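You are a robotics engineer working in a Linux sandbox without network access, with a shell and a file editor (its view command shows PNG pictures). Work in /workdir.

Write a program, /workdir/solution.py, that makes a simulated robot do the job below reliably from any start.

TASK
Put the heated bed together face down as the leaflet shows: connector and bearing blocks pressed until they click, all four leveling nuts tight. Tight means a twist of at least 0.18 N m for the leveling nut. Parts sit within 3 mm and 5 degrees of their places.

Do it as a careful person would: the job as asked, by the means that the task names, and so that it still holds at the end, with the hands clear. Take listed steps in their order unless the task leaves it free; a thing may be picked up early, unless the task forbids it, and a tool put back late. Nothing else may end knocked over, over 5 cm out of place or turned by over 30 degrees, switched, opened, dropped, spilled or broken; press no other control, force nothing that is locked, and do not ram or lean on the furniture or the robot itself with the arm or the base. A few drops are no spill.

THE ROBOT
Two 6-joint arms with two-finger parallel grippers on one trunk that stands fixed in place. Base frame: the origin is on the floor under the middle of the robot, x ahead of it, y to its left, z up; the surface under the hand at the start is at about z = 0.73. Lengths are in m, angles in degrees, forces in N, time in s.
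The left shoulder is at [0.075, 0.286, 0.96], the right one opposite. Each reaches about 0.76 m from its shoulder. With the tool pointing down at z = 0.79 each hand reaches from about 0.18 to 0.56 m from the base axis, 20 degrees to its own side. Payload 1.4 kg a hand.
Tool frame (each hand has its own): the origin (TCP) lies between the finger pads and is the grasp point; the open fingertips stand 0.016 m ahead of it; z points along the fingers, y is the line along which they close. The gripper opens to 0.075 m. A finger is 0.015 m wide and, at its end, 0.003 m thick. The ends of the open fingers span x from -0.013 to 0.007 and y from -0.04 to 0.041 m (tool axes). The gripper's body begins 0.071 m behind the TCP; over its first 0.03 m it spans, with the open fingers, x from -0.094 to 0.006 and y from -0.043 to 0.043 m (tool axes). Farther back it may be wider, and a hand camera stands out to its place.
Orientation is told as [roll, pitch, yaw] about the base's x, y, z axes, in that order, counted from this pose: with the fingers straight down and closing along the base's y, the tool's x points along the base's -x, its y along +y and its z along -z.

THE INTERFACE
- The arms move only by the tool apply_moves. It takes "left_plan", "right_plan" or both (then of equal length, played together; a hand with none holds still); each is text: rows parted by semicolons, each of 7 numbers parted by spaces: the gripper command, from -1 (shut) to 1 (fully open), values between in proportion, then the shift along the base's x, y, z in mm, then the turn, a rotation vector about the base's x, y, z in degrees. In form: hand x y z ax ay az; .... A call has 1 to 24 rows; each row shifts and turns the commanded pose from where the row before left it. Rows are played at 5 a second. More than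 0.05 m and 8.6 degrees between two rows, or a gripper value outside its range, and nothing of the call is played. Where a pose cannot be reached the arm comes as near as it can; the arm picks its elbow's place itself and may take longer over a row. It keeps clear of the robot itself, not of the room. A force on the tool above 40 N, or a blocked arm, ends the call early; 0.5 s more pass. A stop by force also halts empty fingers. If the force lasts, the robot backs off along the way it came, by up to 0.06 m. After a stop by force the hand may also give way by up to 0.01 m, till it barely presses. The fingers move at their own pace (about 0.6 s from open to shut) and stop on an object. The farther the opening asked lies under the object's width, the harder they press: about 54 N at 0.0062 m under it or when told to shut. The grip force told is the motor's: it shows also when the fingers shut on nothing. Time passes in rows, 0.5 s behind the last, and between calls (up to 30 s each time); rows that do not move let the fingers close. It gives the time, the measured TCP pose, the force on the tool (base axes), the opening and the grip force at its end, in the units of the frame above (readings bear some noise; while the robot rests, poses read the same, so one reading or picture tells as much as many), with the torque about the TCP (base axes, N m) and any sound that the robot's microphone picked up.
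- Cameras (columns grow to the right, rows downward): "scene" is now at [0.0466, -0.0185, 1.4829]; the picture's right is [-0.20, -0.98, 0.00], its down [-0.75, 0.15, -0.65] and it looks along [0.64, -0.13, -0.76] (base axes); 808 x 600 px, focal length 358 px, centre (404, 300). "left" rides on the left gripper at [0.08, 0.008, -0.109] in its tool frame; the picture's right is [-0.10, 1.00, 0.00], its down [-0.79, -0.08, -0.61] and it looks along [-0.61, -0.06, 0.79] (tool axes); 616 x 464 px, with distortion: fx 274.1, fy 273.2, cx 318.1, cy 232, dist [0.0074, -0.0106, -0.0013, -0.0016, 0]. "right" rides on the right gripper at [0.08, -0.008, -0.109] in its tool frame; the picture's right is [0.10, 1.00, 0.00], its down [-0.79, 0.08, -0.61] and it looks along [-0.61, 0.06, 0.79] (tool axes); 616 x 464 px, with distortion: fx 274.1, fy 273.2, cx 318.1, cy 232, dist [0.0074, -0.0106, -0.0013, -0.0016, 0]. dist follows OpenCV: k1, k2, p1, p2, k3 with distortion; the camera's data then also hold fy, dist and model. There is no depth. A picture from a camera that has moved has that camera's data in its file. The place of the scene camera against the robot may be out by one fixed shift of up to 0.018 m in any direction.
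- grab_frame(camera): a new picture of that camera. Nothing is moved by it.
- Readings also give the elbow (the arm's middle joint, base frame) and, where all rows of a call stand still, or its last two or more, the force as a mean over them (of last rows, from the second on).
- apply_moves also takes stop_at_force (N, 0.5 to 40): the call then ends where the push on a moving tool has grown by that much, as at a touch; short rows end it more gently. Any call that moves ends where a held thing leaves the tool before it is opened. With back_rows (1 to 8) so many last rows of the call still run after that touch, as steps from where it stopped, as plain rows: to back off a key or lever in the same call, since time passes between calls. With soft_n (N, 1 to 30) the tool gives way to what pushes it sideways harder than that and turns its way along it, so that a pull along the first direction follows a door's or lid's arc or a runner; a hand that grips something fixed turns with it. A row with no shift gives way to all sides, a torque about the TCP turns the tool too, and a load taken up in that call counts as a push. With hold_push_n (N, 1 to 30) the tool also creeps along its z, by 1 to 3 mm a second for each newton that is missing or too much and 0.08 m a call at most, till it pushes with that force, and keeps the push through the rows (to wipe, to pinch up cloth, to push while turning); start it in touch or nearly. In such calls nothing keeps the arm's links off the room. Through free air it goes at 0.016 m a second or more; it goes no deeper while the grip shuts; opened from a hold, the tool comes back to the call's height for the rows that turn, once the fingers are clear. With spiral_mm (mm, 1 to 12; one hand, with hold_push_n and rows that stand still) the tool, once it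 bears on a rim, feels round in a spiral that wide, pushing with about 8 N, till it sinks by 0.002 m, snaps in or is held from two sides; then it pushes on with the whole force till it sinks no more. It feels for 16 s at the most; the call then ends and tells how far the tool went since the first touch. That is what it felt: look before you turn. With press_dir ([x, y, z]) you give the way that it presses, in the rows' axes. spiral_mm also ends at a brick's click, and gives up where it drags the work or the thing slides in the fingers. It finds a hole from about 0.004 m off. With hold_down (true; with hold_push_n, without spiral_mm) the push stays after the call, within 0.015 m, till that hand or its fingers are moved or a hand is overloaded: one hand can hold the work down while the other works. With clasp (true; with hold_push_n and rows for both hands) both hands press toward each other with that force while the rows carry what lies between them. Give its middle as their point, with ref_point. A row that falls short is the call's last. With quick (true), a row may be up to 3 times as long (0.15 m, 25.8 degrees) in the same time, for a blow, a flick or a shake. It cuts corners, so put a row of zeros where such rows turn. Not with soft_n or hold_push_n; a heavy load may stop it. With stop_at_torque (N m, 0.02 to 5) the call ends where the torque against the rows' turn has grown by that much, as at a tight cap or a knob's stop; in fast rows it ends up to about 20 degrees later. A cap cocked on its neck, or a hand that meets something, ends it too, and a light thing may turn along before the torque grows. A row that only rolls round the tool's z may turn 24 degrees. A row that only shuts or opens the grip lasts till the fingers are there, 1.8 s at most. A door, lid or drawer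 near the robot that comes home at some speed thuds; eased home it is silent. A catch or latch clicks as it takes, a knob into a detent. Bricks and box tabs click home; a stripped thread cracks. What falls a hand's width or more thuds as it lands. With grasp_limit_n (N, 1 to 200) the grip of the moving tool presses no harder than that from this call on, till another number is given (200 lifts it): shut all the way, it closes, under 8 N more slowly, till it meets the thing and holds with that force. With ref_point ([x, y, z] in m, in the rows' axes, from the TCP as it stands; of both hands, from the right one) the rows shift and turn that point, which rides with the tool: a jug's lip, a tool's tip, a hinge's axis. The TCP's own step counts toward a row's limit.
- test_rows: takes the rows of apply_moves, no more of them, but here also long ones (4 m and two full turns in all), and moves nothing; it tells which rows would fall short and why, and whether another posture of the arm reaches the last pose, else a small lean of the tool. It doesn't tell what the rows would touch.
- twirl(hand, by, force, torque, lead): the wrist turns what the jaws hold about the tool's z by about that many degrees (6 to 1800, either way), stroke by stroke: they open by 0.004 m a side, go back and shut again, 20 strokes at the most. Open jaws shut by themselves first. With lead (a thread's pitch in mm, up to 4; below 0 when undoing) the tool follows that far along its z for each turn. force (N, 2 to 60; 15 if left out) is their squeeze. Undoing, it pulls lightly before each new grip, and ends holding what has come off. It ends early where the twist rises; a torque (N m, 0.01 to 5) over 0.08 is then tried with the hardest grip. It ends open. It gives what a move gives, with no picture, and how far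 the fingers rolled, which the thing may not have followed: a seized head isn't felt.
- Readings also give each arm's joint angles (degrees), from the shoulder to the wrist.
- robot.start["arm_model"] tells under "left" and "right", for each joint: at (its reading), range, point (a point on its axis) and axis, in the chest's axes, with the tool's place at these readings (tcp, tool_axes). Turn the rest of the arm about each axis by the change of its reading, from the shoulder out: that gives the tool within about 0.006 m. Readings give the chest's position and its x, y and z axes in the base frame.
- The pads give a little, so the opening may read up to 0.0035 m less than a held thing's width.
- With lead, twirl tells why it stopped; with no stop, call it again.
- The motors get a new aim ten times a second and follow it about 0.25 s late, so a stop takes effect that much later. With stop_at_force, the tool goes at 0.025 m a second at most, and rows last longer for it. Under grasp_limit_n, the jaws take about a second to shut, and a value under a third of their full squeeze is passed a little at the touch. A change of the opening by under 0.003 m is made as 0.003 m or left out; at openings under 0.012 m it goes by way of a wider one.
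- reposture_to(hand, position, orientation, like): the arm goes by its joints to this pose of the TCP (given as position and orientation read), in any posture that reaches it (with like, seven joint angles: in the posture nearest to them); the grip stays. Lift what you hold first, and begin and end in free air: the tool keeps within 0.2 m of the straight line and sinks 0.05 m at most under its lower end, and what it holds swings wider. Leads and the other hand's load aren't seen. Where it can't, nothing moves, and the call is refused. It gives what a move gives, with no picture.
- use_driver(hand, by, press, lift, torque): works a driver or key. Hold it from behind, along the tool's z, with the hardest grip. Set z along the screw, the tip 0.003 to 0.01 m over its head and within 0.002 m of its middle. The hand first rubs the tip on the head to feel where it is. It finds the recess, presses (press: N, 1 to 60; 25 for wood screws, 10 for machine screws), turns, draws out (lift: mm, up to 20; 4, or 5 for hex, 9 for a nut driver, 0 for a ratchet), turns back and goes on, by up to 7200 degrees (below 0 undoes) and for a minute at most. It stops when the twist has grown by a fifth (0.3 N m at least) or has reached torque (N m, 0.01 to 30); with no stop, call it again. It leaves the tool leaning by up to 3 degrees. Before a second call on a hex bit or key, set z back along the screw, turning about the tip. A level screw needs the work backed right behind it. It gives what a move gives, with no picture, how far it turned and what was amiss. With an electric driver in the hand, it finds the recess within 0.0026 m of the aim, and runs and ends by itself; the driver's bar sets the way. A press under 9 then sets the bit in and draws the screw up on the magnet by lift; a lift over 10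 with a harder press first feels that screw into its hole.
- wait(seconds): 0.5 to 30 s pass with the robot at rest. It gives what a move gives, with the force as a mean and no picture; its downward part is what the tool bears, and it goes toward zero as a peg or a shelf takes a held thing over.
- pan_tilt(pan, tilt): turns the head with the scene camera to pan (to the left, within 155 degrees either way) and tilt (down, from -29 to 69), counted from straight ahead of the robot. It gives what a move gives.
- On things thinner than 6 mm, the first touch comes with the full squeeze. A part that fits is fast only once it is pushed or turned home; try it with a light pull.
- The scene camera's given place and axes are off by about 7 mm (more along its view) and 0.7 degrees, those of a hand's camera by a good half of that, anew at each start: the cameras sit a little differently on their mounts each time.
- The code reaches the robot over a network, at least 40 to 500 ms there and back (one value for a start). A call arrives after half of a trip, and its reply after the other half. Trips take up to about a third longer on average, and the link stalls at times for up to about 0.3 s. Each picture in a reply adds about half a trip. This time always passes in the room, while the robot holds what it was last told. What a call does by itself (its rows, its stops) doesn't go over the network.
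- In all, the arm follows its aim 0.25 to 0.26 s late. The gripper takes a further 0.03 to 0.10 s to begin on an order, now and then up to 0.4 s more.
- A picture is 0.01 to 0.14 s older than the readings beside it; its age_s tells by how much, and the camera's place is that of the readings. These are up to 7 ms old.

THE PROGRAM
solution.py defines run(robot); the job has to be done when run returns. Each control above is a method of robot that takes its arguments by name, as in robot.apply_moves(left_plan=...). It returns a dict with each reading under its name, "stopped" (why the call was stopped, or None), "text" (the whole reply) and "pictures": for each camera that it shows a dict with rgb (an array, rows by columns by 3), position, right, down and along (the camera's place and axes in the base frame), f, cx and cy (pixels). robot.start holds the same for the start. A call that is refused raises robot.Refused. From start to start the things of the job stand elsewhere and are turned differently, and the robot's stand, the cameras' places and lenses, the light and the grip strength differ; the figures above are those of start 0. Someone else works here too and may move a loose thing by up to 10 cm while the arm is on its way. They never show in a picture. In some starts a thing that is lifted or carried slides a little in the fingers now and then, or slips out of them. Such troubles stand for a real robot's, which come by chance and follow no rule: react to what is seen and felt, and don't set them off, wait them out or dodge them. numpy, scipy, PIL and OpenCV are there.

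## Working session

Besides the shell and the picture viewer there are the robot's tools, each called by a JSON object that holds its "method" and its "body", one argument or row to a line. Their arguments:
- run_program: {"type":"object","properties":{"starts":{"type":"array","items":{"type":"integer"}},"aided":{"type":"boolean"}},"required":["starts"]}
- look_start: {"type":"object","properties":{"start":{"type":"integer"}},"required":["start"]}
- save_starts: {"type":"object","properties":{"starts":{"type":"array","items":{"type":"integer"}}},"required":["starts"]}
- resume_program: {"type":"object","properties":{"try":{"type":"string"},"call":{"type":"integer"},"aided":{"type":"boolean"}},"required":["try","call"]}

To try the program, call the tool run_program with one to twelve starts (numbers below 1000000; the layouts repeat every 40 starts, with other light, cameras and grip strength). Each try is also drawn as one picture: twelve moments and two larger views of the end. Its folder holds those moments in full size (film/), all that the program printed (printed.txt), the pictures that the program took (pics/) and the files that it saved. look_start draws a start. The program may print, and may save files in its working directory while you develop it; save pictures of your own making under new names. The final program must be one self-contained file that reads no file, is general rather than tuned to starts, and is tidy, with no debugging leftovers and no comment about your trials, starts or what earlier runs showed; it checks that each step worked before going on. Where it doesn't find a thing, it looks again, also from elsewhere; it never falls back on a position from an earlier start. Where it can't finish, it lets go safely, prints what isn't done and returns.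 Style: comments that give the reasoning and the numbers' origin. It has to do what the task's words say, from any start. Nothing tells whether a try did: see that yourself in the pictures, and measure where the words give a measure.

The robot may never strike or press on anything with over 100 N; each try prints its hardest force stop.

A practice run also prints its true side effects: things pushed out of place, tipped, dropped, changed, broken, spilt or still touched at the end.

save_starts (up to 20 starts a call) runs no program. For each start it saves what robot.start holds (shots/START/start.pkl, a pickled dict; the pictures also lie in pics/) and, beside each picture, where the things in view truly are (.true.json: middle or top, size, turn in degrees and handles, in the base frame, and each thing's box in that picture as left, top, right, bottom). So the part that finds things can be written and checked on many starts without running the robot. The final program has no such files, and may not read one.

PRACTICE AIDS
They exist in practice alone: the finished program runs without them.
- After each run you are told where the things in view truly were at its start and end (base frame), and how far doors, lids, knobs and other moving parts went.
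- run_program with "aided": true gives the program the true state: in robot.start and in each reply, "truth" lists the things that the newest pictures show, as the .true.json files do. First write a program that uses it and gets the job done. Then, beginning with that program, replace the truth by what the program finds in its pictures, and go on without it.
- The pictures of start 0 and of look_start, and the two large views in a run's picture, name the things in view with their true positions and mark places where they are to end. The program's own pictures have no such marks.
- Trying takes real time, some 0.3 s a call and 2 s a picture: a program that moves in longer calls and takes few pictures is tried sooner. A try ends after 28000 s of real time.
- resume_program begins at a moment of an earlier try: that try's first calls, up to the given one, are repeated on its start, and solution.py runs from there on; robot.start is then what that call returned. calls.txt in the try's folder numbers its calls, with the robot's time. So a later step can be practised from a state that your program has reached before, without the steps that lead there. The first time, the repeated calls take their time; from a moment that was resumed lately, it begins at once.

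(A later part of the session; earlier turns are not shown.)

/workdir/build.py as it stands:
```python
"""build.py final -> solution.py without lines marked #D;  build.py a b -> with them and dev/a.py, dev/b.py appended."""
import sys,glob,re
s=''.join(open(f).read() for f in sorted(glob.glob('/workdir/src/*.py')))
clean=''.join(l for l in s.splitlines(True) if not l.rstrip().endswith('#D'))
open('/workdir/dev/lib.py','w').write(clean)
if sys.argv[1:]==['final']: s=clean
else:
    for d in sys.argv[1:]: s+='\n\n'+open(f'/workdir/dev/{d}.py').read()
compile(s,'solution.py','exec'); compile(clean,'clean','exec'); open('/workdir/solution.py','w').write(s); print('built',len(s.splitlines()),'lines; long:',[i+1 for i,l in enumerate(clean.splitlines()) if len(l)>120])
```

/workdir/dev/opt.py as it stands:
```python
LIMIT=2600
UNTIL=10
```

```bash
cd /workdir; cat dev/full.py dev/skip.py; printf "LIMIT=3000\nUNTIL=99\n" > dev/opt.py; python3 build.py tools full skip opt; OMP_NUM_THREADS=1 timeout 500 python3 -u tmp/mock.py 23 26 2>&1 | tail -30 | cut -c1-200
```

```text
_run=run
class Enough(BaseException): pass
_checkpoint=checkpoint
SEEN=[0]
def checkpoint(cell,name):
    _checkpoint(cell,name); SEEN[0]+=1
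    if int(name)>=globals().get('UNTIL',99) or cell.robot.time>globals().get('LIMIT',5000): raise Enough
def run(robot):
    try: _run(counted(robot))
    except Enough: print('enough')
    P('END',ROBOT[0].calls,ROBOT[0].time,'cpu',time.process_time())
_do=do; FAILS=collections.Counter(); SKIP=set(); _done=Step.done
Step.done=lambda s,c: STEPS.index(s) in SKIP or _done(s,c)
def do(cell,step):
    i=STEPS.index(step)
    try: _do(cell,step)
    except Exception as t:
        FAILS[i]+=1
        if not isinstance(t,Trouble): P('CRASH',traceback.format_exc())
        if (i==1 and 'not go in' in str(t)) or FAILS[i]>=(3 if i<9 else 2):
            if i in (0,6): raise Enough
            SKIP.add(i); P('SKIP',i)
        raise Trouble(f'{t} @ {where(t)}')
built 2850 lines; long: []
23 aside:bear2 aside:leve3 DRAG relil3 conn~l8 connr2 shorl4 tallr1 tallr1 talll3 carrl4 blocr1 blocr1 nutr1 [r12/180] nutr1 [r17/170] nutr1 
   HIT(-1 row 0/20 at [ 470.4 -129.5  772.8] ['take', 'take', 'hover_over']) [r17/160] nutr1 
   HIT(-2 row 0/17 at [ 500.8 -223.8  771.5] ['take', 'take', 'hover_over']) [r12/180] | 2312s calls 1015 pics 207 cpu 31
Traceback (most recent call last):
  File "/workdir/tmp/mock.py", line 127, in <module>
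    with contextlib.redirect_stdout(None if not VERB else sys.stdout): run(r)
                                                                       ~~~^^^
  File "<string>", line 2735, in run
  File "<string>", line 2720, in assemble
  File "/workdir/tmp/mock.py", line 16, in checkpoint
    if sum('TROUBLE' in o for o in OUT)>1: raise KeyError('two troubles')
                                           ^^^^^^^^^^^^^^^^^^^^^^^^^^^^^^
KeyError: 'two troubles'
26 aside:bear2 aside:leve3 aside:leve3 aside:leve3 DRAG reli~l6 relir3 
   TROUBLE(the strain relief does not go on; assemble do mount put_on fit_relief start_on) relir3 
   TROUBLE(the strain relief does not go on; assemble do mount put_on fit_relief start_on) | 1352s calls 640 pics 235 cpu 36
```

```bash
cd /workdir && ls && wc -l src/*.py && cat build.py && cat dev/opt.py
```

```text
build.py
dev
lg.sh
pics
res.sh
runs
shots
solution.py
src
src_v1
src_v2
src_v3
src_v4
src_v5
src_v6
src_v7
start0
tmp
   190 src/10_geometry.py
   121 src/15_parts.py
   111 src/17_camera.py
   312 src/20_arm.py
   250 src/30_plate.py
   274 src/40_finding.py
   115 src/50_moves.py
   181 src/60_cell.py
    74 src/65_survey.py
   202 src/70_grasps.py
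   229 src/75_handling.py
   238 src/80_fitting.py
   161 src/85_nuts.py
    92 src/88_near.py
   195 src/90_job.py
  2745 total
"""build.py final -> solution.py without lines marked #D;  build.py a b -> with them and dev/a.py, dev/b.py appended."""
import sys,glob,re
s=''.join(open(f).read() for f in sorted(glob.glob('/workdir/src/*.py')))
clean=''.join(l for l in s.splitlines(True) if not l.rstrip().endswith('#D'))
open('/workdir/dev/lib.py','w').write(clean)
if sys.argv[1:]==['final']: s=clean
else:
    for d in sys.argv[1:]: s+='\n\n'+open(f'/workdir/dev/{d}.py').read()
compile(s,'solution.py','exec'); compile(clean,'clean','exec'); open('/workdir/solution.py','w').write(s); print('built',len(s.splitlines()),'lines; long:',[i+1 for i,l in enumerate(clean.splitlines()) if len(l)>120])
LIMIT=3000
UNTIL=99
```

```bash
cd /workdir && printf "LIMIT=5500\nUNTIL=99\n" > dev/opt.py && python3 build.py tools full skip opt && cat dev/full.py && cat dev/skip.py && cat lg.sh && df -h /workdir | tail -1 && du -sh runs
```

```text
built 2850 lines; long: []
_run=run
class Enough(BaseException): pass
_checkpoint=checkpoint
SEEN=[0]
def checkpoint(cell,name):
    _checkpoint(cell,name); SEEN[0]+=1
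    if int(name)>=globals().get('UNTIL',99) or cell.robot.time>globals().get('LIMIT',5000): raise Enough
def run(robot):
    try: _run(counted(robot))
    except Enough: print('enough')
    P('END',ROBOT[0].calls,ROBOT[0].time,'cpu',time.process_time())
_do=do; FAILS=collections.Counter(); SKIP=set(); _done=Step.done
Step.done=lambda s,c: STEPS.index(s) in SKIP or _done(s,c)
def do(cell,step):
    i=STEPS.index(step)
    try: _do(cell,step)
    except Exception as t:
        FAILS[i]+=1
        if not isinstance(t,Trouble): P('CRASH',traceback.format_exc())
        if (i==1 and 'not go in' in str(t)) or FAILS[i]>=(3 if i<9 else 2):
            if i in (0,6): raise Enough
            SKIP.add(i); P('SKIP',i)
        raise Trouble(f'{t} @ {where(t)}')
#!/bin/bash
grep -v "^   look\|^spots\|^examine\|^  take\|^  shut" /workdir/runs/$1/log.txt | cut -c1-${2:-200}
/dev/vda        252G  7.5G   74G  10% /
5.6G	runs
```

{"method": "run_program", "body": {
  "starts": [63,66,69,71,72,74,75,76,77,78],
  "aided": true
}}

```text
start 63: the program ran to its end; ended at 3144 s after 1625 calls; force stops 0; side effects: none; picture: runs/037_start63/film.png
truly, at the start (base frame, m): heated bed plate middle [0.586, -0.03, 0.76], turned 27.0 degrees; strain relief middle [0.468, 0.12, 0.748], turned 42.0 degrees; tall bed spacer middle [0.424, 0.293, 0.751], turned -94.0 degrees; tall bed spacer middle [0.41, 0.094, 0.751], turned -13.0 degrees; short bed spacer middle [0.54, 0.316, 0.736], turned 25.0 degrees; tall bed spacer middle [0.438, 0.014, 0.751], turned -74.0 degrees; bed carriage middle [0.602, 0.165, 0.756], turned -90.0 degrees; heater connector middle [0.436, 0.18, 0.748], turned -5.0 degrees; linear bearing block middle [0.375, -0.131, 0.749], turned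 -92.0 degrees; linear bearing block middle [0.434, -0.328, 0.754], turned -137.0 degrees; leveling nut middle [0.609, -0.174, 0.748], turned 97.0 degrees; leveling nut middle [0.58, -0.276, 0.748], turned 167.0 degrees; leveling nut middle [0.345, -0.075, 0.736], turned 96.0 degrees; leveling nut middle [0.588, -0.372, 0.748], turned 28.0 degrees; green work board middle [0.54, -0.05, 0.74], turned -90.0 degrees; orange cloth middle [0.528, 0.466, 0.748], its own corners [[0.634, 0.489, 0.731], [0.527, 0.495, 0.731], [0.462, 0.396, 0.744], [0.57, 0.521, 0.732]], 25% lying open
truly, at the end (base frame, m): heated bed plate middle [0.473, -0.149, 0.76], turned 18.0 degrees; strain relief middle [0.411, -0.096, 0.755], turned 17.0 degrees; tall bed spacer middle [0.438, -0.219, 0.758], turned -168.0 degrees; tall bed spacer middle [0.543, -0.185, 0.758], turned -84.0 degrees; short bed spacer middle [0.404, -0.114, 0.76], turned -161.0 degrees; tall bed spacer middle [0.508, -0.08, 0.758], turned -87.0 degrees; bed carriage middle [0.473, -0.15, 0.772], turned -162.0 degrees; heater connector middle [0.459, -0.091, 0.76], turned 16.0 degrees; linear bearing block middle [0.494, -0.143, 0.783], turned 18.0 degrees; linear bearing block middle [0.452, -0.157, 0.783], turned 17.0 degrees; leveling nut middle [0.438, -0.219, 0.777], turned 43.0 degrees; leveling nut middle [0.508, -0.08, 0.777], turned -155.0 degrees; leveling nut middle [0.404, -0.114, 0.777], turned 39.0 degrees; leveling nut middle [0.542, -0.185, 0.777], turned -11.0 degrees; orange cloth middle [0.528, 0.466, 0.748], its own corners [[0.634, 0.489, 0.731], [0.527, 0.495, 0.731], [0.462, 0.396, 0.744], [0.57, 0.521, 0.732]], 25% lying open; hex key middle [0.49, 0.77, 0.862], turned -90.0 degrees
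The heated bed is together.

start 66: the program ran to its end; ended at 3062 s after 1555 calls; force stops 0; side effects: none; picture: runs/037_start66/film.png
truly, at the start (base frame, m): heated bed plate middle [0.545, 0.02, 0.76], turned 101.0 degrees; strain relief middle [0.474, 0.21, 0.748], turned 19.0 degrees; tall bed spacer middle [0.42, 0.435, 0.739], turned 65.0 degrees; tall bed spacer middle [0.379, 0.16, 0.739], turned -131.0 degrees; short bed spacer middle [0.589, 0.352, 0.748], turned -90.0 degrees; tall bed spacer middle [0.383, 0.102, 0.739], turned 58.0 degrees; bed carriage middle [0.603, 0.258, 0.756], turned -89.0 degrees; heater connector middle [0.445, 0.263, 0.748], turned -179.0 degrees; linear bearing block middle [0.416, -0.031, 0.754], turned 7.0 degrees; linear bearing block middle [0.66, -0.23, 0.754], turned 92.0 degrees; leveling nut middle [0.385, -0.128, 0.741], turned 120.0 degrees; leveling nut middle [0.566, -0.249, 0.748], turned -36.0 degrees; leveling nut middle [0.521, -0.132, 0.748], turned -55.0 degrees; leveling nut middle [0.456, -0.187, 0.748], turned 17.0 degrees; orange cloth middle [0.528, 0.566, 0.748], its own corners [[0.634, 0.589, 0.731], [0.527, 0.595, 0.731], [0.462, 0.496, 0.744], [0.57, 0.621, 0.732]], 25% lying open; red parts tray middle [0.58, 0.79, 0.873], turned -90.0 degrees
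truly, at the end (base frame, m): heated bed plate middle [0.46, 0.004, 0.76], turned 86.0 degrees; strain relief middle [0.387, -0.035, 0.755], turned 87.0 degrees; tall bed spacer middle [0.511, -0.054, 0.758], turned 4.0 degrees; tall bed spacer middle [0.518, 0.054, 0.758], turned -140.0 degrees; short bed spacer middle [0.259, -0.022, 0.736], turned 108.0 degrees; bed carriage middle [0.459, 0.003, 0.772], turned -94.0 degrees; heater connector middle [0.4, 0.013, 0.76], turned 86.0 degrees; linear bearing block middle [0.457, -0.019, 0.783], turned -93.0 degrees; linear bearing block middle [0.46, 0.025, 0.785], turned 86.0 degrees; leveling nut middle [0.401, -0.047, 0.774], turned 46.0 degrees; leveling nut middle [0.511, -0.055, 0.778], turned 152.0 degrees; leveling nut middle [0.408, 0.062, 0.778], turned -48.0 degrees; leveling nut middle [0.542, 0.047, 0.759], turned -176.0 degrees; orange cloth middle [0.528, 0.566, 0.748], its own corners [[0.634, 0.589, 0.731], [0.527, 0.595, 0.731], [0.462, 0.496, 0.744], [0.57, 0.621, 0.732]], 25% lying open
The heated bed is together.

start 69: the program ran to its end; ended at 2795 s after 1438 calls; force stops 0; side effects: none; picture: runs/037_start69/film.png
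truly, at the start (base frame, m): heated bed plate middle [0.502, 0.07, 0.76], turned -86.0 degrees; strain relief middle [0.456, 0.236, 0.748], turned 87.0 degrees; tall bed spacer middle [0.338, 0.255, 0.739], turned 49.0 degrees; tall bed spacer middle [0.379, 0.297, 0.739], turned -167.0 degrees; short bed spacer middle [0.627, 0.372, 0.748], turned -3.0 degrees; tall bed spacer middle [0.505, 0.258, 0.751], turned -150.0 degrees; bed carriage middle [0.602, 0.265, 0.756], turned -90.0 degrees; heater connector middle [0.469, 0.183, 0.748], turned 26.0 degrees; linear bearing block middle [0.636, 0.018, 0.754], turned -141.0 degrees; linear bearing block middle [0.398, -0.183, 0.754], turned -113.0 degrees; leveling nut middle [0.625, -0.1, 0.748], turned -90.0 degrees; leveling nut middle [0.612, -0.272, 0.748], turned -146.0 degrees; leveling nut middle [0.347, 0.049, 0.736], turned 16.0 degrees; leveling nut middle [0.497, -0.247, 0.748], turned 135.0 degrees; green work board middle [0.54, 0.05, 0.74], turned -90.0 degrees; orange cloth middle [0.528, 0.566, 0.748], its own corners [[0.634, 0.589, 0.731], [0.527, 0.595, 0.731], [0.462, 0.496, 0.744], [0.57, 0.621, 0.732]], 25% lying open
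truly, at the end (base frame, m): heated bed plate middle [0.465, -0.113, 0.76], turned -90.0 degrees; strain relief middle [0.535, -0.07, 0.755], turned -90.0 degrees; tall bed spacer middle [0.411, -0.169, 0.758], turned -39.0 degrees; tall bed spacer middle [0.41, -0.059, 0.758], turned 141.0 degrees; short bed spacer middle [0.52, -0.058, 0.76], turned -57.0 degrees; tall bed spacer middle [0.52, -0.167, 0.758], turned 131.0 degrees; bed carriage middle [0.464, -0.113, 0.772], turned -90.0 degrees; heater connector middle [0.525, -0.118, 0.76], turned 91.0 degrees; linear bearing block middle [0.464, -0.135, 0.783], turned -90.0 degrees; linear bearing block middle [0.464, -0.091, 0.783], turned -90.0 degrees; leveling nut middle [0.52, -0.058, 0.777], turned 178.0 degrees; leveling nut middle [0.41, -0.169, 0.777], turned -164.0 degrees; leveling nut middle [0.41, -0.059, 0.777], turned -21.0 degrees; leveling nut middle [0.52, -0.168, 0.777], turned 124.0 degrees; orange cloth middle [0.528, 0.566, 0.748], its own corners [[0.634, 0.589, 0.731], [0.527, 0.595, 0.731], [0.462, 0.496, 0.744], [0.57, 0.621, 0.732]], 25% lying open
The heated bed is together.

start 71: the program ran to its end; ended at 3727 s after 1925 calls; force stops 1, the hardest at 40 N; side effects: none; picture: runs/037_start71/film.png
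truly, at the start (base frame, m): heated bed plate middle [0.534, 0.07, 0.76], turned -78.0 degrees; strain relief middle [0.365, 0.141, 0.748], turned 46.0 degrees; tall bed spacer middle [0.332, 0.436, 0.739], turned 128.0 degrees; tall bed spacer middle [0.451, 0.274, 0.751], turned 165.0 degrees; short bed spacer middle [0.478, 0.41, 0.748], turned -33.0 degrees; tall bed spacer middle [0.429, 0.222, 0.751], turned 105.0 degrees; bed carriage middle [0.552, 0.315, 0.756], turned -90.0 degrees; heater connector middle [0.318, 0.209, 0.739], turned 139.0 degrees; linear bearing block middle [0.567, -0.057, 0.754], turned -107.0 degrees; linear bearing block middle [0.493, -0.183, 0.754], turned 75.0 degrees; leveling nut middle [0.344, 0.055, 0.748], turned -29.0 degrees; leveling nut middle [0.601, -0.196, 0.748], turned 67.0 degrees; leveling nut middle [0.298, -0.05, 0.736], turned -67.0 degrees; leveling nut middle [0.333, -0.14, 0.745], turned -81.0 degrees; green work board middle [0.49, 0.1, 0.74], turned -90.0 degrees
truly, at the end (base frame, m): heated bed plate middle [0.43, 0.125, 0.76], turned -76.0 degrees; strain relief middle [0.488, 0.184, 0.755], turned -75.0 degrees; tall bed spacer middle [0.39, 0.059, 0.758], turned 126.0 degrees; bed carriage middle [0.43, 0.125, 0.772], turned 104.0 degrees; heater connector middle [0.49, 0.135, 0.76], turned 104.0 degrees; linear bearing block middle [0.424, 0.147, 0.783], turned -77.0 degrees; linear bearing block middle [0.435, 0.104, 0.783], turned 104.0 degrees; leveling nut middle [0.471, 0.191, 0.777], turned -94.0 degrees; leveling nut middle [0.39, 0.058, 0.777], turned 52.0 degrees; leveling nut middle [0.471, 0.114, 0.765], turned 83.0 degrees; leveling nut middle [0.497, 0.085, 0.777], turned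 41.0 degrees; orange cloth middle [0.478, 0.616, 0.748], its own corners [[0.584, 0.639, 0.731], [0.477, 0.645, 0.731], [0.412, 0.546, 0.744], [0.52, 0.671, 0.732]], 25% lying open; green work board middle [0.49, 0.1, 0.74], turned -90.0 degrees
truly, parts that move: spool scale tare button slides from 0 (shut) to 2 (open) mm: -0 at the start, -0 to -0 on the way, -0 at the end
The heated bed is together.

start 72: the program ran to its end; ended at 2831 s after 1450 calls; force stops 0; side effects: none; picture: runs/037_start72/film.png
truly, at the start (base frame, m): heated bed plate middle [0.555, 0.05, 0.76], turned -90.0 degrees; strain relief middle [0.473, 0.301, 0.748], turned 24.0 degrees; tall bed spacer middle [0.396, 0.327, 0.751], turned -107.0 degrees; tall bed spacer middle [0.369, 0.161, 0.738], turned -88.0 degrees; short bed spacer middle [0.346, 0.217, 0.736], turned 20.0 degrees; tall bed spacer middle [0.447, 0.124, 0.751], turned -98.0 degrees; bed carriage middle [0.602, 0.265, 0.756], turned -90.0 degrees; heater connector middle [0.485, 0.175, 0.748], turned -37.0 degrees; linear bearing block middle [0.439, 0.071, 0.754], turned 129.0 degrees; linear bearing block middle [0.47, -0.238, 0.754], turned 96.0 degrees; leveling nut middle [0.397, -0.061, 0.748], turned 177.0 degrees; leveling nut middle [0.496, -0.176, 0.748], turned -105.0 degrees; leveling nut middle [0.42, 0.012, 0.748], turned -38.0 degrees; leveling nut middle [0.641, -0.252, 0.748], turned 178.0 degrees; green work board middle [0.54, 0.05, 0.74], turned -90.0 degrees
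truly, at the end (base frame, m): heated bed plate middle [0.462, -0.114, 0.76], turned -88.0 degrees; strain relief middle [0.53, -0.068, 0.755], turned -87.0 degrees; tall bed spacer middle [0.41, -0.171, 0.758], turned 160.0 degrees; tall bed spacer middle [0.405, -0.061, 0.758], turned -149.0 degrees; short bed spacer middle [0.515, -0.057, 0.76], turned -3.0 degrees; tall bed spacer middle [0.519, -0.167, 0.758], turned -124.0 degrees; bed carriage middle [0.462, -0.114, 0.772], turned -88.0 degrees; heater connector middle [0.523, -0.117, 0.76], turned 92.0 degrees; linear bearing block middle [0.463, -0.136, 0.783], turned 92.0 degrees; linear bearing block middle [0.461, -0.092, 0.783], turned 92.0 degrees; leveling nut middle [0.406, -0.061, 0.777], turned 165.0 degrees; leveling nut middle [0.409, -0.171, 0.777], turned -173.0 degrees; leveling nut middle [0.516, -0.057, 0.777], turned -139.0 degrees; leveling nut middle [0.519, -0.167, 0.777], turned 169.0 degrees; orange cloth middle [0.528, 0.566, 0.748], its own corners [[0.634, 0.589, 0.731], [0.527, 0.595, 0.731], [0.462, 0.496, 0.744], [0.57, 0.621, 0.732]], 25% lying open
The heated bed is together.

start 74: the program ran to its end; ended at 2626 s after 1166 calls; force stops 0; side effects: none; picture: runs/037_start74/film.png
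truly, at the start (base frame, m): heated bed plate middle [0.494, -0.024, 0.76], turned 95.0 degrees; strain relief middle [0.376, 0.126, 0.748], turned -45.0 degrees; tall bed spacer middle [0.48, 0.378, 0.739], turned 5.0 degrees; tall bed spacer middle [0.347, 0.06, 0.751], turned 133.0 degrees; short bed spacer middle [0.345, 0.331, 0.748], turned 104.0 degrees; tall bed spacer middle [0.438, 0.208, 0.751], turned -52.0 degrees; bed carriage middle [0.546, 0.214, 0.756], turned -89.0 degrees; heater connector middle [0.439, 0.248, 0.748], turned -129.0 degrees; linear bearing block middle [0.355, 0.002, 0.754], turned 28.0 degrees; linear bearing block middle [0.366, -0.224, 0.754], turned 1.0 degrees; leveling nut middle [0.62, -0.046, 0.748], turned -23.0 degrees; leveling nut middle [0.384, -0.293, 0.748], turned -8.0 degrees; leveling nut middle [0.531, -0.169, 0.748], turned -138.0 degrees; leveling nut middle [0.649, -0.26, 0.746], turned -99.0 degrees; green work board middle [0.489, -0.003, 0.74], turned -89.0 degrees
truly, at the end (base frame, m): heated bed plate middle [0.436, -0.017, 0.76], turned 106.0 degrees; strain relief middle [0.381, -0.078, 0.755], turned 106.0 degrees; tall bed spacer middle [0.504, -0.055, 0.758], turned -41.0 degrees; short bed spacer middle [0.398, -0.085, 0.76], turned 23.0 degrees; tall bed spacer middle [0.473, 0.052, 0.758], turned -74.0 degrees; bed carriage middle [0.435, -0.017, 0.772], turned -74.0 degrees; heater connector middle [0.377, -0.028, 0.76], turned -75.0 degrees; linear bearing block middle [0.429, 0.004, 0.783], turned 106.0 degrees; linear bearing block middle [0.441, -0.038, 0.783], turned -74.0 degrees; leveling nut middle [0.367, 0.021, 0.777], turned -58.0 degrees; leveling nut middle [0.473, 0.051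, 0.777], turned 6.0 degrees; leveling nut middle [0.398, -0.085, 0.777], turned -178.0 degrees; leveling nut middle [0.5, -0.054, 0.784], turned 167.0 degrees; orange cloth middle [0.478, 0.516, 0.748], its own corners [[0.584, 0.539, 0.731], [0.477, 0.545, 0.731], [0.412, 0.446, 0.743], [0.52, 0.571, 0.732]], 25% lying open; hex key middle [0.44, 0.82, 0.862], turned -90.0 degrees
truly, parts that move: spool scale tare button slides from 0 (shut) to 2 (open) mm: -0 at the start, -0 to -0 on the way, -0 at the end
The heated bed is together.

start 75: the program ran to its end; ended at 2927 s after 1542 calls; force stops 1, the hardest at 40 N; side effects: none; picture: runs/037_start75/film.png
truly, at the start (base frame, m): heated bed plate middle [0.505, 0.05, 0.76], turned -90.0 degrees; strain relief middle [0.338, 0.092, 0.748], turned 32.0 degrees; tall bed spacer middle [0.366, 0.386, 0.751], turned 164.0 degrees; tall bed spacer middle [0.327, 0.168, 0.739], turned -108.0 degrees; short bed spacer middle [0.417, 0.36, 0.748], turned -27.0 degrees; tall bed spacer middle [0.344, 0.212, 0.751], turned -160.0 degrees; bed carriage middle [0.552, 0.265, 0.756], turned -90.0 degrees; heater connector middle [0.385, 0.244, 0.748], turned -166.0 degrees; linear bearing block middle [0.549, -0.069, 0.754], turned -73.0 degrees; linear bearing block middle [0.508, -0.261, 0.754], turned 52.0 degrees; leveling nut middle [0.62, -0.005, 0.748], turned -38.0 degrees; leveling nut middle [0.364, -0.174, 0.748], turned -5.0 degrees; leveling nut middle [0.309, -0.012, 0.736], turned -122.0 degrees; leveling nut middle [0.455, -0.164, 0.748], turned 128.0 degrees; green work board middle [0.49, 0.05, 0.74], turned -90.0 degrees; orange cloth middle [0.478, 0.566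, 0.748], its own corners [[0.584, 0.589, 0.731], [0.477, 0.595, 0.731], [0.412, 0.496, 0.744], [0.52, 0.621, 0.732]], 25% lying open
truly, at the end (base frame, m): heated bed plate middle [0.427, 0.042, 0.76], turned -89.0 degrees; strain relief middle [0.496, 0.086, 0.755], turned -90.0 degrees; tall bed spacer middle [0.371, 0.096, 0.758], turned 64.0 degrees; tall bed spacer middle [0.484, -0.012, 0.758], turned -145.0 degrees; tall bed spacer middle [0.374, -0.014, 0.758], turned 136.0 degrees; bed carriage middle [0.427, 0.042, 0.772], turned -89.0 degrees; heater connector middle [0.487, 0.038, 0.76], turned 90.0 degrees; linear bearing block middle [0.426, 0.064, 0.783], turned -90.0 degrees; linear bearing block middle [0.427, 0.02, 0.783], turned 91.0 degrees; leveling nut middle [0.481, 0.098, 0.777], turned -81.0 degrees; leveling nut middle [0.371, 0.096, 0.777], turned -3.0 degrees; leveling nut middle [0.374, -0.014, 0.777], turned -49.0 degrees; leveling nut middle [0.483, -0.012, 0.777], turned 105.0 degrees; orange cloth middle [0.478, 0.566, 0.748], its own corners [[0.584, 0.589, 0.731], [0.477, 0.595, 0.731], [0.412, 0.496, 0.744], [0.52, 0.621, 0.732]], 25% lying open; red parts tray middle [0.53, 0.79, 0.873], turned -90.0 degrees
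The heated bed is together.

start 76: the program ran to its end; ended at 2456 s after 1252 calls; force stops 0; side effects: none; picture: runs/037_start76/film.png
truly, at the start (base frame, m): heated bed plate middle [0.505, -0.098, 0.76], turned -90.0 degrees; strain relief middle [0.327, -0.021, 0.745], turned -23.0 degrees; tall bed spacer middle [0.286, 0.16, 0.739], turned -60.0 degrees; tall bed spacer middle [0.442, 0.025, 0.751], turned 11.0 degrees; short bed spacer middle [0.343, 0.286, 0.736], turned 140.0 degrees; tall bed spacer middle [0.426, 0.082, 0.751], turned 55.0 degrees; bed carriage middle [0.552, 0.117, 0.756], turned -90.0 degrees; heater connector middle [0.488, 0.017, 0.748], turned 160.0 degrees; linear bearing block middle [0.363, -0.171, 0.754], turned 156.0 degrees; linear bearing block middle [0.53, -0.393, 0.754], turned 11.0 degrees; leveling nut middle [0.372, -0.101, 0.748], turned -80.0 degrees; leveling nut middle [0.415, -0.292, 0.748], turned 116.0 degrees; leveling nut middle [0.409, -0.229, 0.748], turned 3.0 degrees; leveling nut middle [0.344, -0.295, 0.748], turned -143.0 degrees; green work board middle [0.49, -0.098, 0.74], turned -90.0 degrees; orange cloth middle [0.478, 0.416, 0.748], its own corners [[0.584, 0.439, 0.731], [0.477, 0.445, 0.731], [0.412, 0.346, 0.744], [0.52, 0.471, 0.732]], 25% lying open
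truly, at the end (base frame, m): heated bed plate middle [0.437, -0.119, 0.76], turned -92.0 degrees; strain relief middle [0.507, -0.078, 0.755], turned -92.0 degrees; tall bed spacer middle [0.383, -0.062, 0.758], turned -93.0 degrees; tall bed spacer middle [0.489, -0.175, 0.758], turned -22.0 degrees; short bed spacer middle [0.493, -0.065, 0.76], turned 135.0 degrees; tall bed spacer middle [0.38, -0.172, 0.758], turned 26.0 degrees; bed carriage middle [0.436, -0.119, 0.772], turned -92.0 degrees; heater connector middle [0.496, -0.126, 0.76], turned 88.0 degrees; linear bearing block middle [0.437, -0.097, 0.783], turned 88.0 degrees; linear bearing block middle [0.435, -0.141, 0.783], turned 89.0 degrees; leveling nut middle [0.383, -0.062, 0.777], turned -117.0 degrees; leveling nut middle [0.49, -0.175, 0.777], turned 113.0 degrees; leveling nut middle [0.493, -0.065, 0.777], turned -98.0 degrees; leveling nut middle [0.38, -0.172, 0.777], turned -162.0 degrees; orange cloth middle [0.478, 0.416, 0.748], its own corners [[0.584, 0.439, 0.731], [0.477, 0.445, 0.731], [0.412, 0.346, 0.744], [0.52, 0.471, 0.732]], 25% lying open; hex key middle [0.44, 0.72, 0.862], turned -90.0 degrees
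The heated bed is together.

start 77: the program ran to its end; ended at 2203 s after 1249 calls; force stops 0; side effects: none; picture: runs/037_start77/film.png
truly, at the start (base frame, m): heated bed plate middle [0.504, -0.047, 0.76], turned -90.0 degrees; strain relief middle [0.33, 0.058, 0.745], turned 73.0 degrees; tall bed spacer middle [0.494, 0.322, 0.738], turned 179.0 degrees; tall bed spacer middle [0.344, 0.124, 0.751], turned 76.0 degrees; short bed spacer middle [0.403, 0.262, 0.748], turned -118.0 degrees; tall bed spacer middle [0.378, -0.021, 0.751], turned 164.0 degrees; bed carriage middle [0.552, 0.168, 0.756], turned -90.0 degrees; heater connector middle [0.341, -0.013, 0.748], turned 48.0 degrees; linear bearing block middle [0.354, -0.203, 0.754], turned 52.0 degrees; linear bearing block middle [0.46, -0.349, 0.754], turned -65.0 degrees; leveling nut middle [0.369, -0.135, 0.748], turned -168.0 degrees; leveling nut middle [0.625, -0.359, 0.748], turned 44.0 degrees; leveling nut middle [0.591, -0.163, 0.748], turned -55.0 degrees; leveling nut middle [0.356, -0.277, 0.748], turned -13.0 degrees; green work board middle [0.489, -0.047, 0.74], turned -90.0 degrees; orange cloth middle [0.478, 0.466, 0.748], its own corners [[0.584, 0.489, 0.731], [0.477, 0.495, 0.731], [0.412, 0.396, 0.744], [0.52, 0.521, 0.732]], 25% lying open
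truly, at the end (base frame, m): heated bed plate middle [0.452, -0.12, 0.76], turned -112.0 degrees; strain relief middle [0.533, -0.106, 0.755], turned -112.0 degrees; tall bed spacer middle [0.421, -0.048, 0.758], turned 120.0 degrees; tall bed spacer middle [0.381, -0.151, 0.758], turned 61.0 degrees; short bed spacer middle [0.522, -0.089, 0.76], turned -130.0 degrees; tall bed spacer middle [0.482, -0.192, 0.758], turned 128.0 degrees; bed carriage middle [0.451, -0.121, 0.772], turned -111.0 degrees; heater connector middle [0.505, -0.147, 0.76], turned -111.0 degrees; linear bearing block middle [0.459, -0.1, 0.783], turned 70.0 degrees; linear bearing block middle [0.443, -0.141, 0.783], turned -111.0 degrees; leveling nut middle [0.348, -0.127, 0.748], turned 11.0 degrees; leveling nut middle [0.421, -0.049, 0.777], turned 83.0 degrees; leveling nut middle [0.523, -0.089, 0.777], turned -94.0 degrees; leveling nut middle [0.483, -0.192, 0.777], turned -7.0 degrees; orange cloth middle [0.482, 0.467, 0.745], its own corners [[0.585, 0.494, 0.731], [0.481, 0.496, 0.731], [0.404, 0.387, 0.733], [0.519, 0.526, 0.731]], 25% lying open; red parts tray middle [0.53, 0.69, 0.873], turned -90.0 degrees
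The heated bed is together.

start 78: the program ran to its end; ended at 2542 s after 1251 calls; force stops 0; side effects: none; picture: runs/037_start78/film.png
truly, at the start (base frame, m): heated bed plate middle [0.505, 0.0, 0.76], turned -90.0 degrees; strain relief middle [0.396, 0.245, 0.748], turned -149.0 degrees; tall bed spacer middle [0.314, 0.084, 0.739], turned -60.0 degrees; tall bed spacer middle [0.326, 0.201, 0.739], turned -108.0 degrees; short bed spacer middle [0.344, 0.343, 0.748], turned 12.0 degrees; tall bed spacer middle [0.396, 0.114, 0.751], turned 100.0 degrees; bed carriage middle [0.552, 0.215, 0.756], turned -90.0 degrees; heater connector middle [0.459, 0.11, 0.748], turned -118.0 degrees; linear bearing block middle [0.32, -0.07, 0.742], turned -102.0 degrees; linear bearing block middle [0.521, -0.191, 0.754], turned 38.0 degrees; leveling nut middle [0.335, -0.165, 0.746], turned -41.0 degrees; leveling nut middle [0.612, -0.274, 0.748], turned -57.0 degrees; leveling nut middle [0.355, -0.006, 0.748], turned -165.0 degrees; leveling nut middle [0.333, -0.281, 0.745], turned 18.0 degrees; green work board middle [0.49, 0.0, 0.74], turned -90.0 degrees; orange cloth middle [0.478, 0.516, 0.748], its own corners [[0.584, 0.539, 0.731], [0.477, 0.545, 0.731], [0.412, 0.446, 0.744], [0.52, 0.571, 0.732]], 25% lying open
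truly, at the end (base frame, m): heated bed plate middle [0.439, -0.013, 0.76], turned -93.0 degrees; strain relief middle [0.511, 0.026, 0.755], turned -93.0 degrees; tall bed spacer middle [0.381, -0.066, 0.758], turned 17.0 degrees; tall bed spacer middle [0.387, 0.044, 0.758], turned -155.0 degrees; tall bed spacer middle [0.49, -0.071, 0.758], turned 48.0 degrees; bed carriage middle [0.439, -0.013, 0.772], turned -93.0 degrees; heater connector middle [0.498, -0.021, 0.76], turned 86.0 degrees; linear bearing block middle [0.44, 0.009, 0.783], turned -93.0 degrees; linear bearing block middle [0.437, -0.035, 0.783], turned 88.0 degrees; leveling nut middle [0.497, 0.039, 0.777], turned 72.0 degrees; leveling nut middle [0.387, 0.045, 0.777], turned -42.0 degrees; leveling nut middle [0.491, -0.071, 0.777], turned 164.0 degrees; leveling nut middle [0.381, -0.065, 0.777], turned 65.0 degrees; orange cloth middle [0.478, 0.515, 0.748], its own corners [[0.584, 0.539, 0.731], [0.477, 0.545, 0.731], [0.401, 0.44, 0.735], [0.52, 0.571, 0.732]], 25% lying open; red parts tray middle [0.53, 0.74, 0.873], turned -90.0 degrees; hex key middle [0.44, 0.82, 0.862], turned -90.0 degrees
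The heated bed is together.
```

```bash
cd /workdir && for s in 63 66 69 71 72 74 75 76 77 78; do echo "== $s"; grep -n "SKIP\|CRASH\|Trouble\|trouble\|@" runs/037_start$s/log.txt | cut -c1-220 | head -20; done
```

```text
== 63
189:TROUBLE the left arm was stopped on its way: stopped in row 5 (left hand): the held thing left the tool; the commanded pose is now the measured one @ do do mount put_on travel travel 922.4 assemble do
320:TROUBLE the bearing block has shifted too far in the fingers @ do do mount put_on fit_block start_on line_up 1346.7 assemble do
== 66
334:TROUBLE the leveling nut or the plate is not where it should be @ do do screw_down stroke grip_at look 1847.8 assemble do
350:SKIP 10
351:TROUBLE the leveling nut or the plate is not where it should be @ do do screw_down tighten look 1979.5 assemble do
377:TROUBLE the leveling nut or the plate is not where it should be @ do do screw_down stroke grip_at look 2122.9 assemble do
433:SKIP 11
434:TROUBLE the leveling nut or the plate is not where it should be @ do do screw_down stroke grip_at look 2566.4 assemble do
== 69
== 71
255:TROUBLE the right arm was stopped on its way: stopped in row 9 (right hand): the held thing left the tool; the commanded pose is now the measured one @ do do mount put_on travel travel 1196.0 assemble do
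329:TROUBLE the bearing block does not go on @ do do mount put_on fit_block start_on 1592.5 assemble do
445:TROUBLE the leveling nut or the plate is not where it should be @ do do screw_down approach look 2306.3 assemble do
568:TROUBLE no leveling nut is found @ do do mount choose_carry 3301.4 assemble do
589:SKIP 12
590:TROUBLE no leveling nut is found @ do do mount choose_carry 3508.4 assemble do
== 72
154:TROUBLE the tall spacer is no longer where it was @ do do mount take 861.8 assemble do
== 74
397:TROUBLE the leveling nut or the plate is not where it should be @ do do screw_down approach look 2462.8 assemble do
407:SKIP 12
408:TROUBLE no grip brings the leveling nut to its place @ do do mount choose_carry 2561.4 assemble do
== 75
157:TROUBLE the left hand does not reach [ 0.5 -0.   0.8] @ do do mount put_on travel reach 761.0 assemble do
== 76
== 77
322:TROUBLE the leveling nut or the plate is not where it should be @ do do screw_down approach look 1548.0 assemble do
344:SKIP 11
345:TROUBLE the leveling nut does not sit in the fingers as it should @ do do mount take look 1724.5 assemble do
== 78
```

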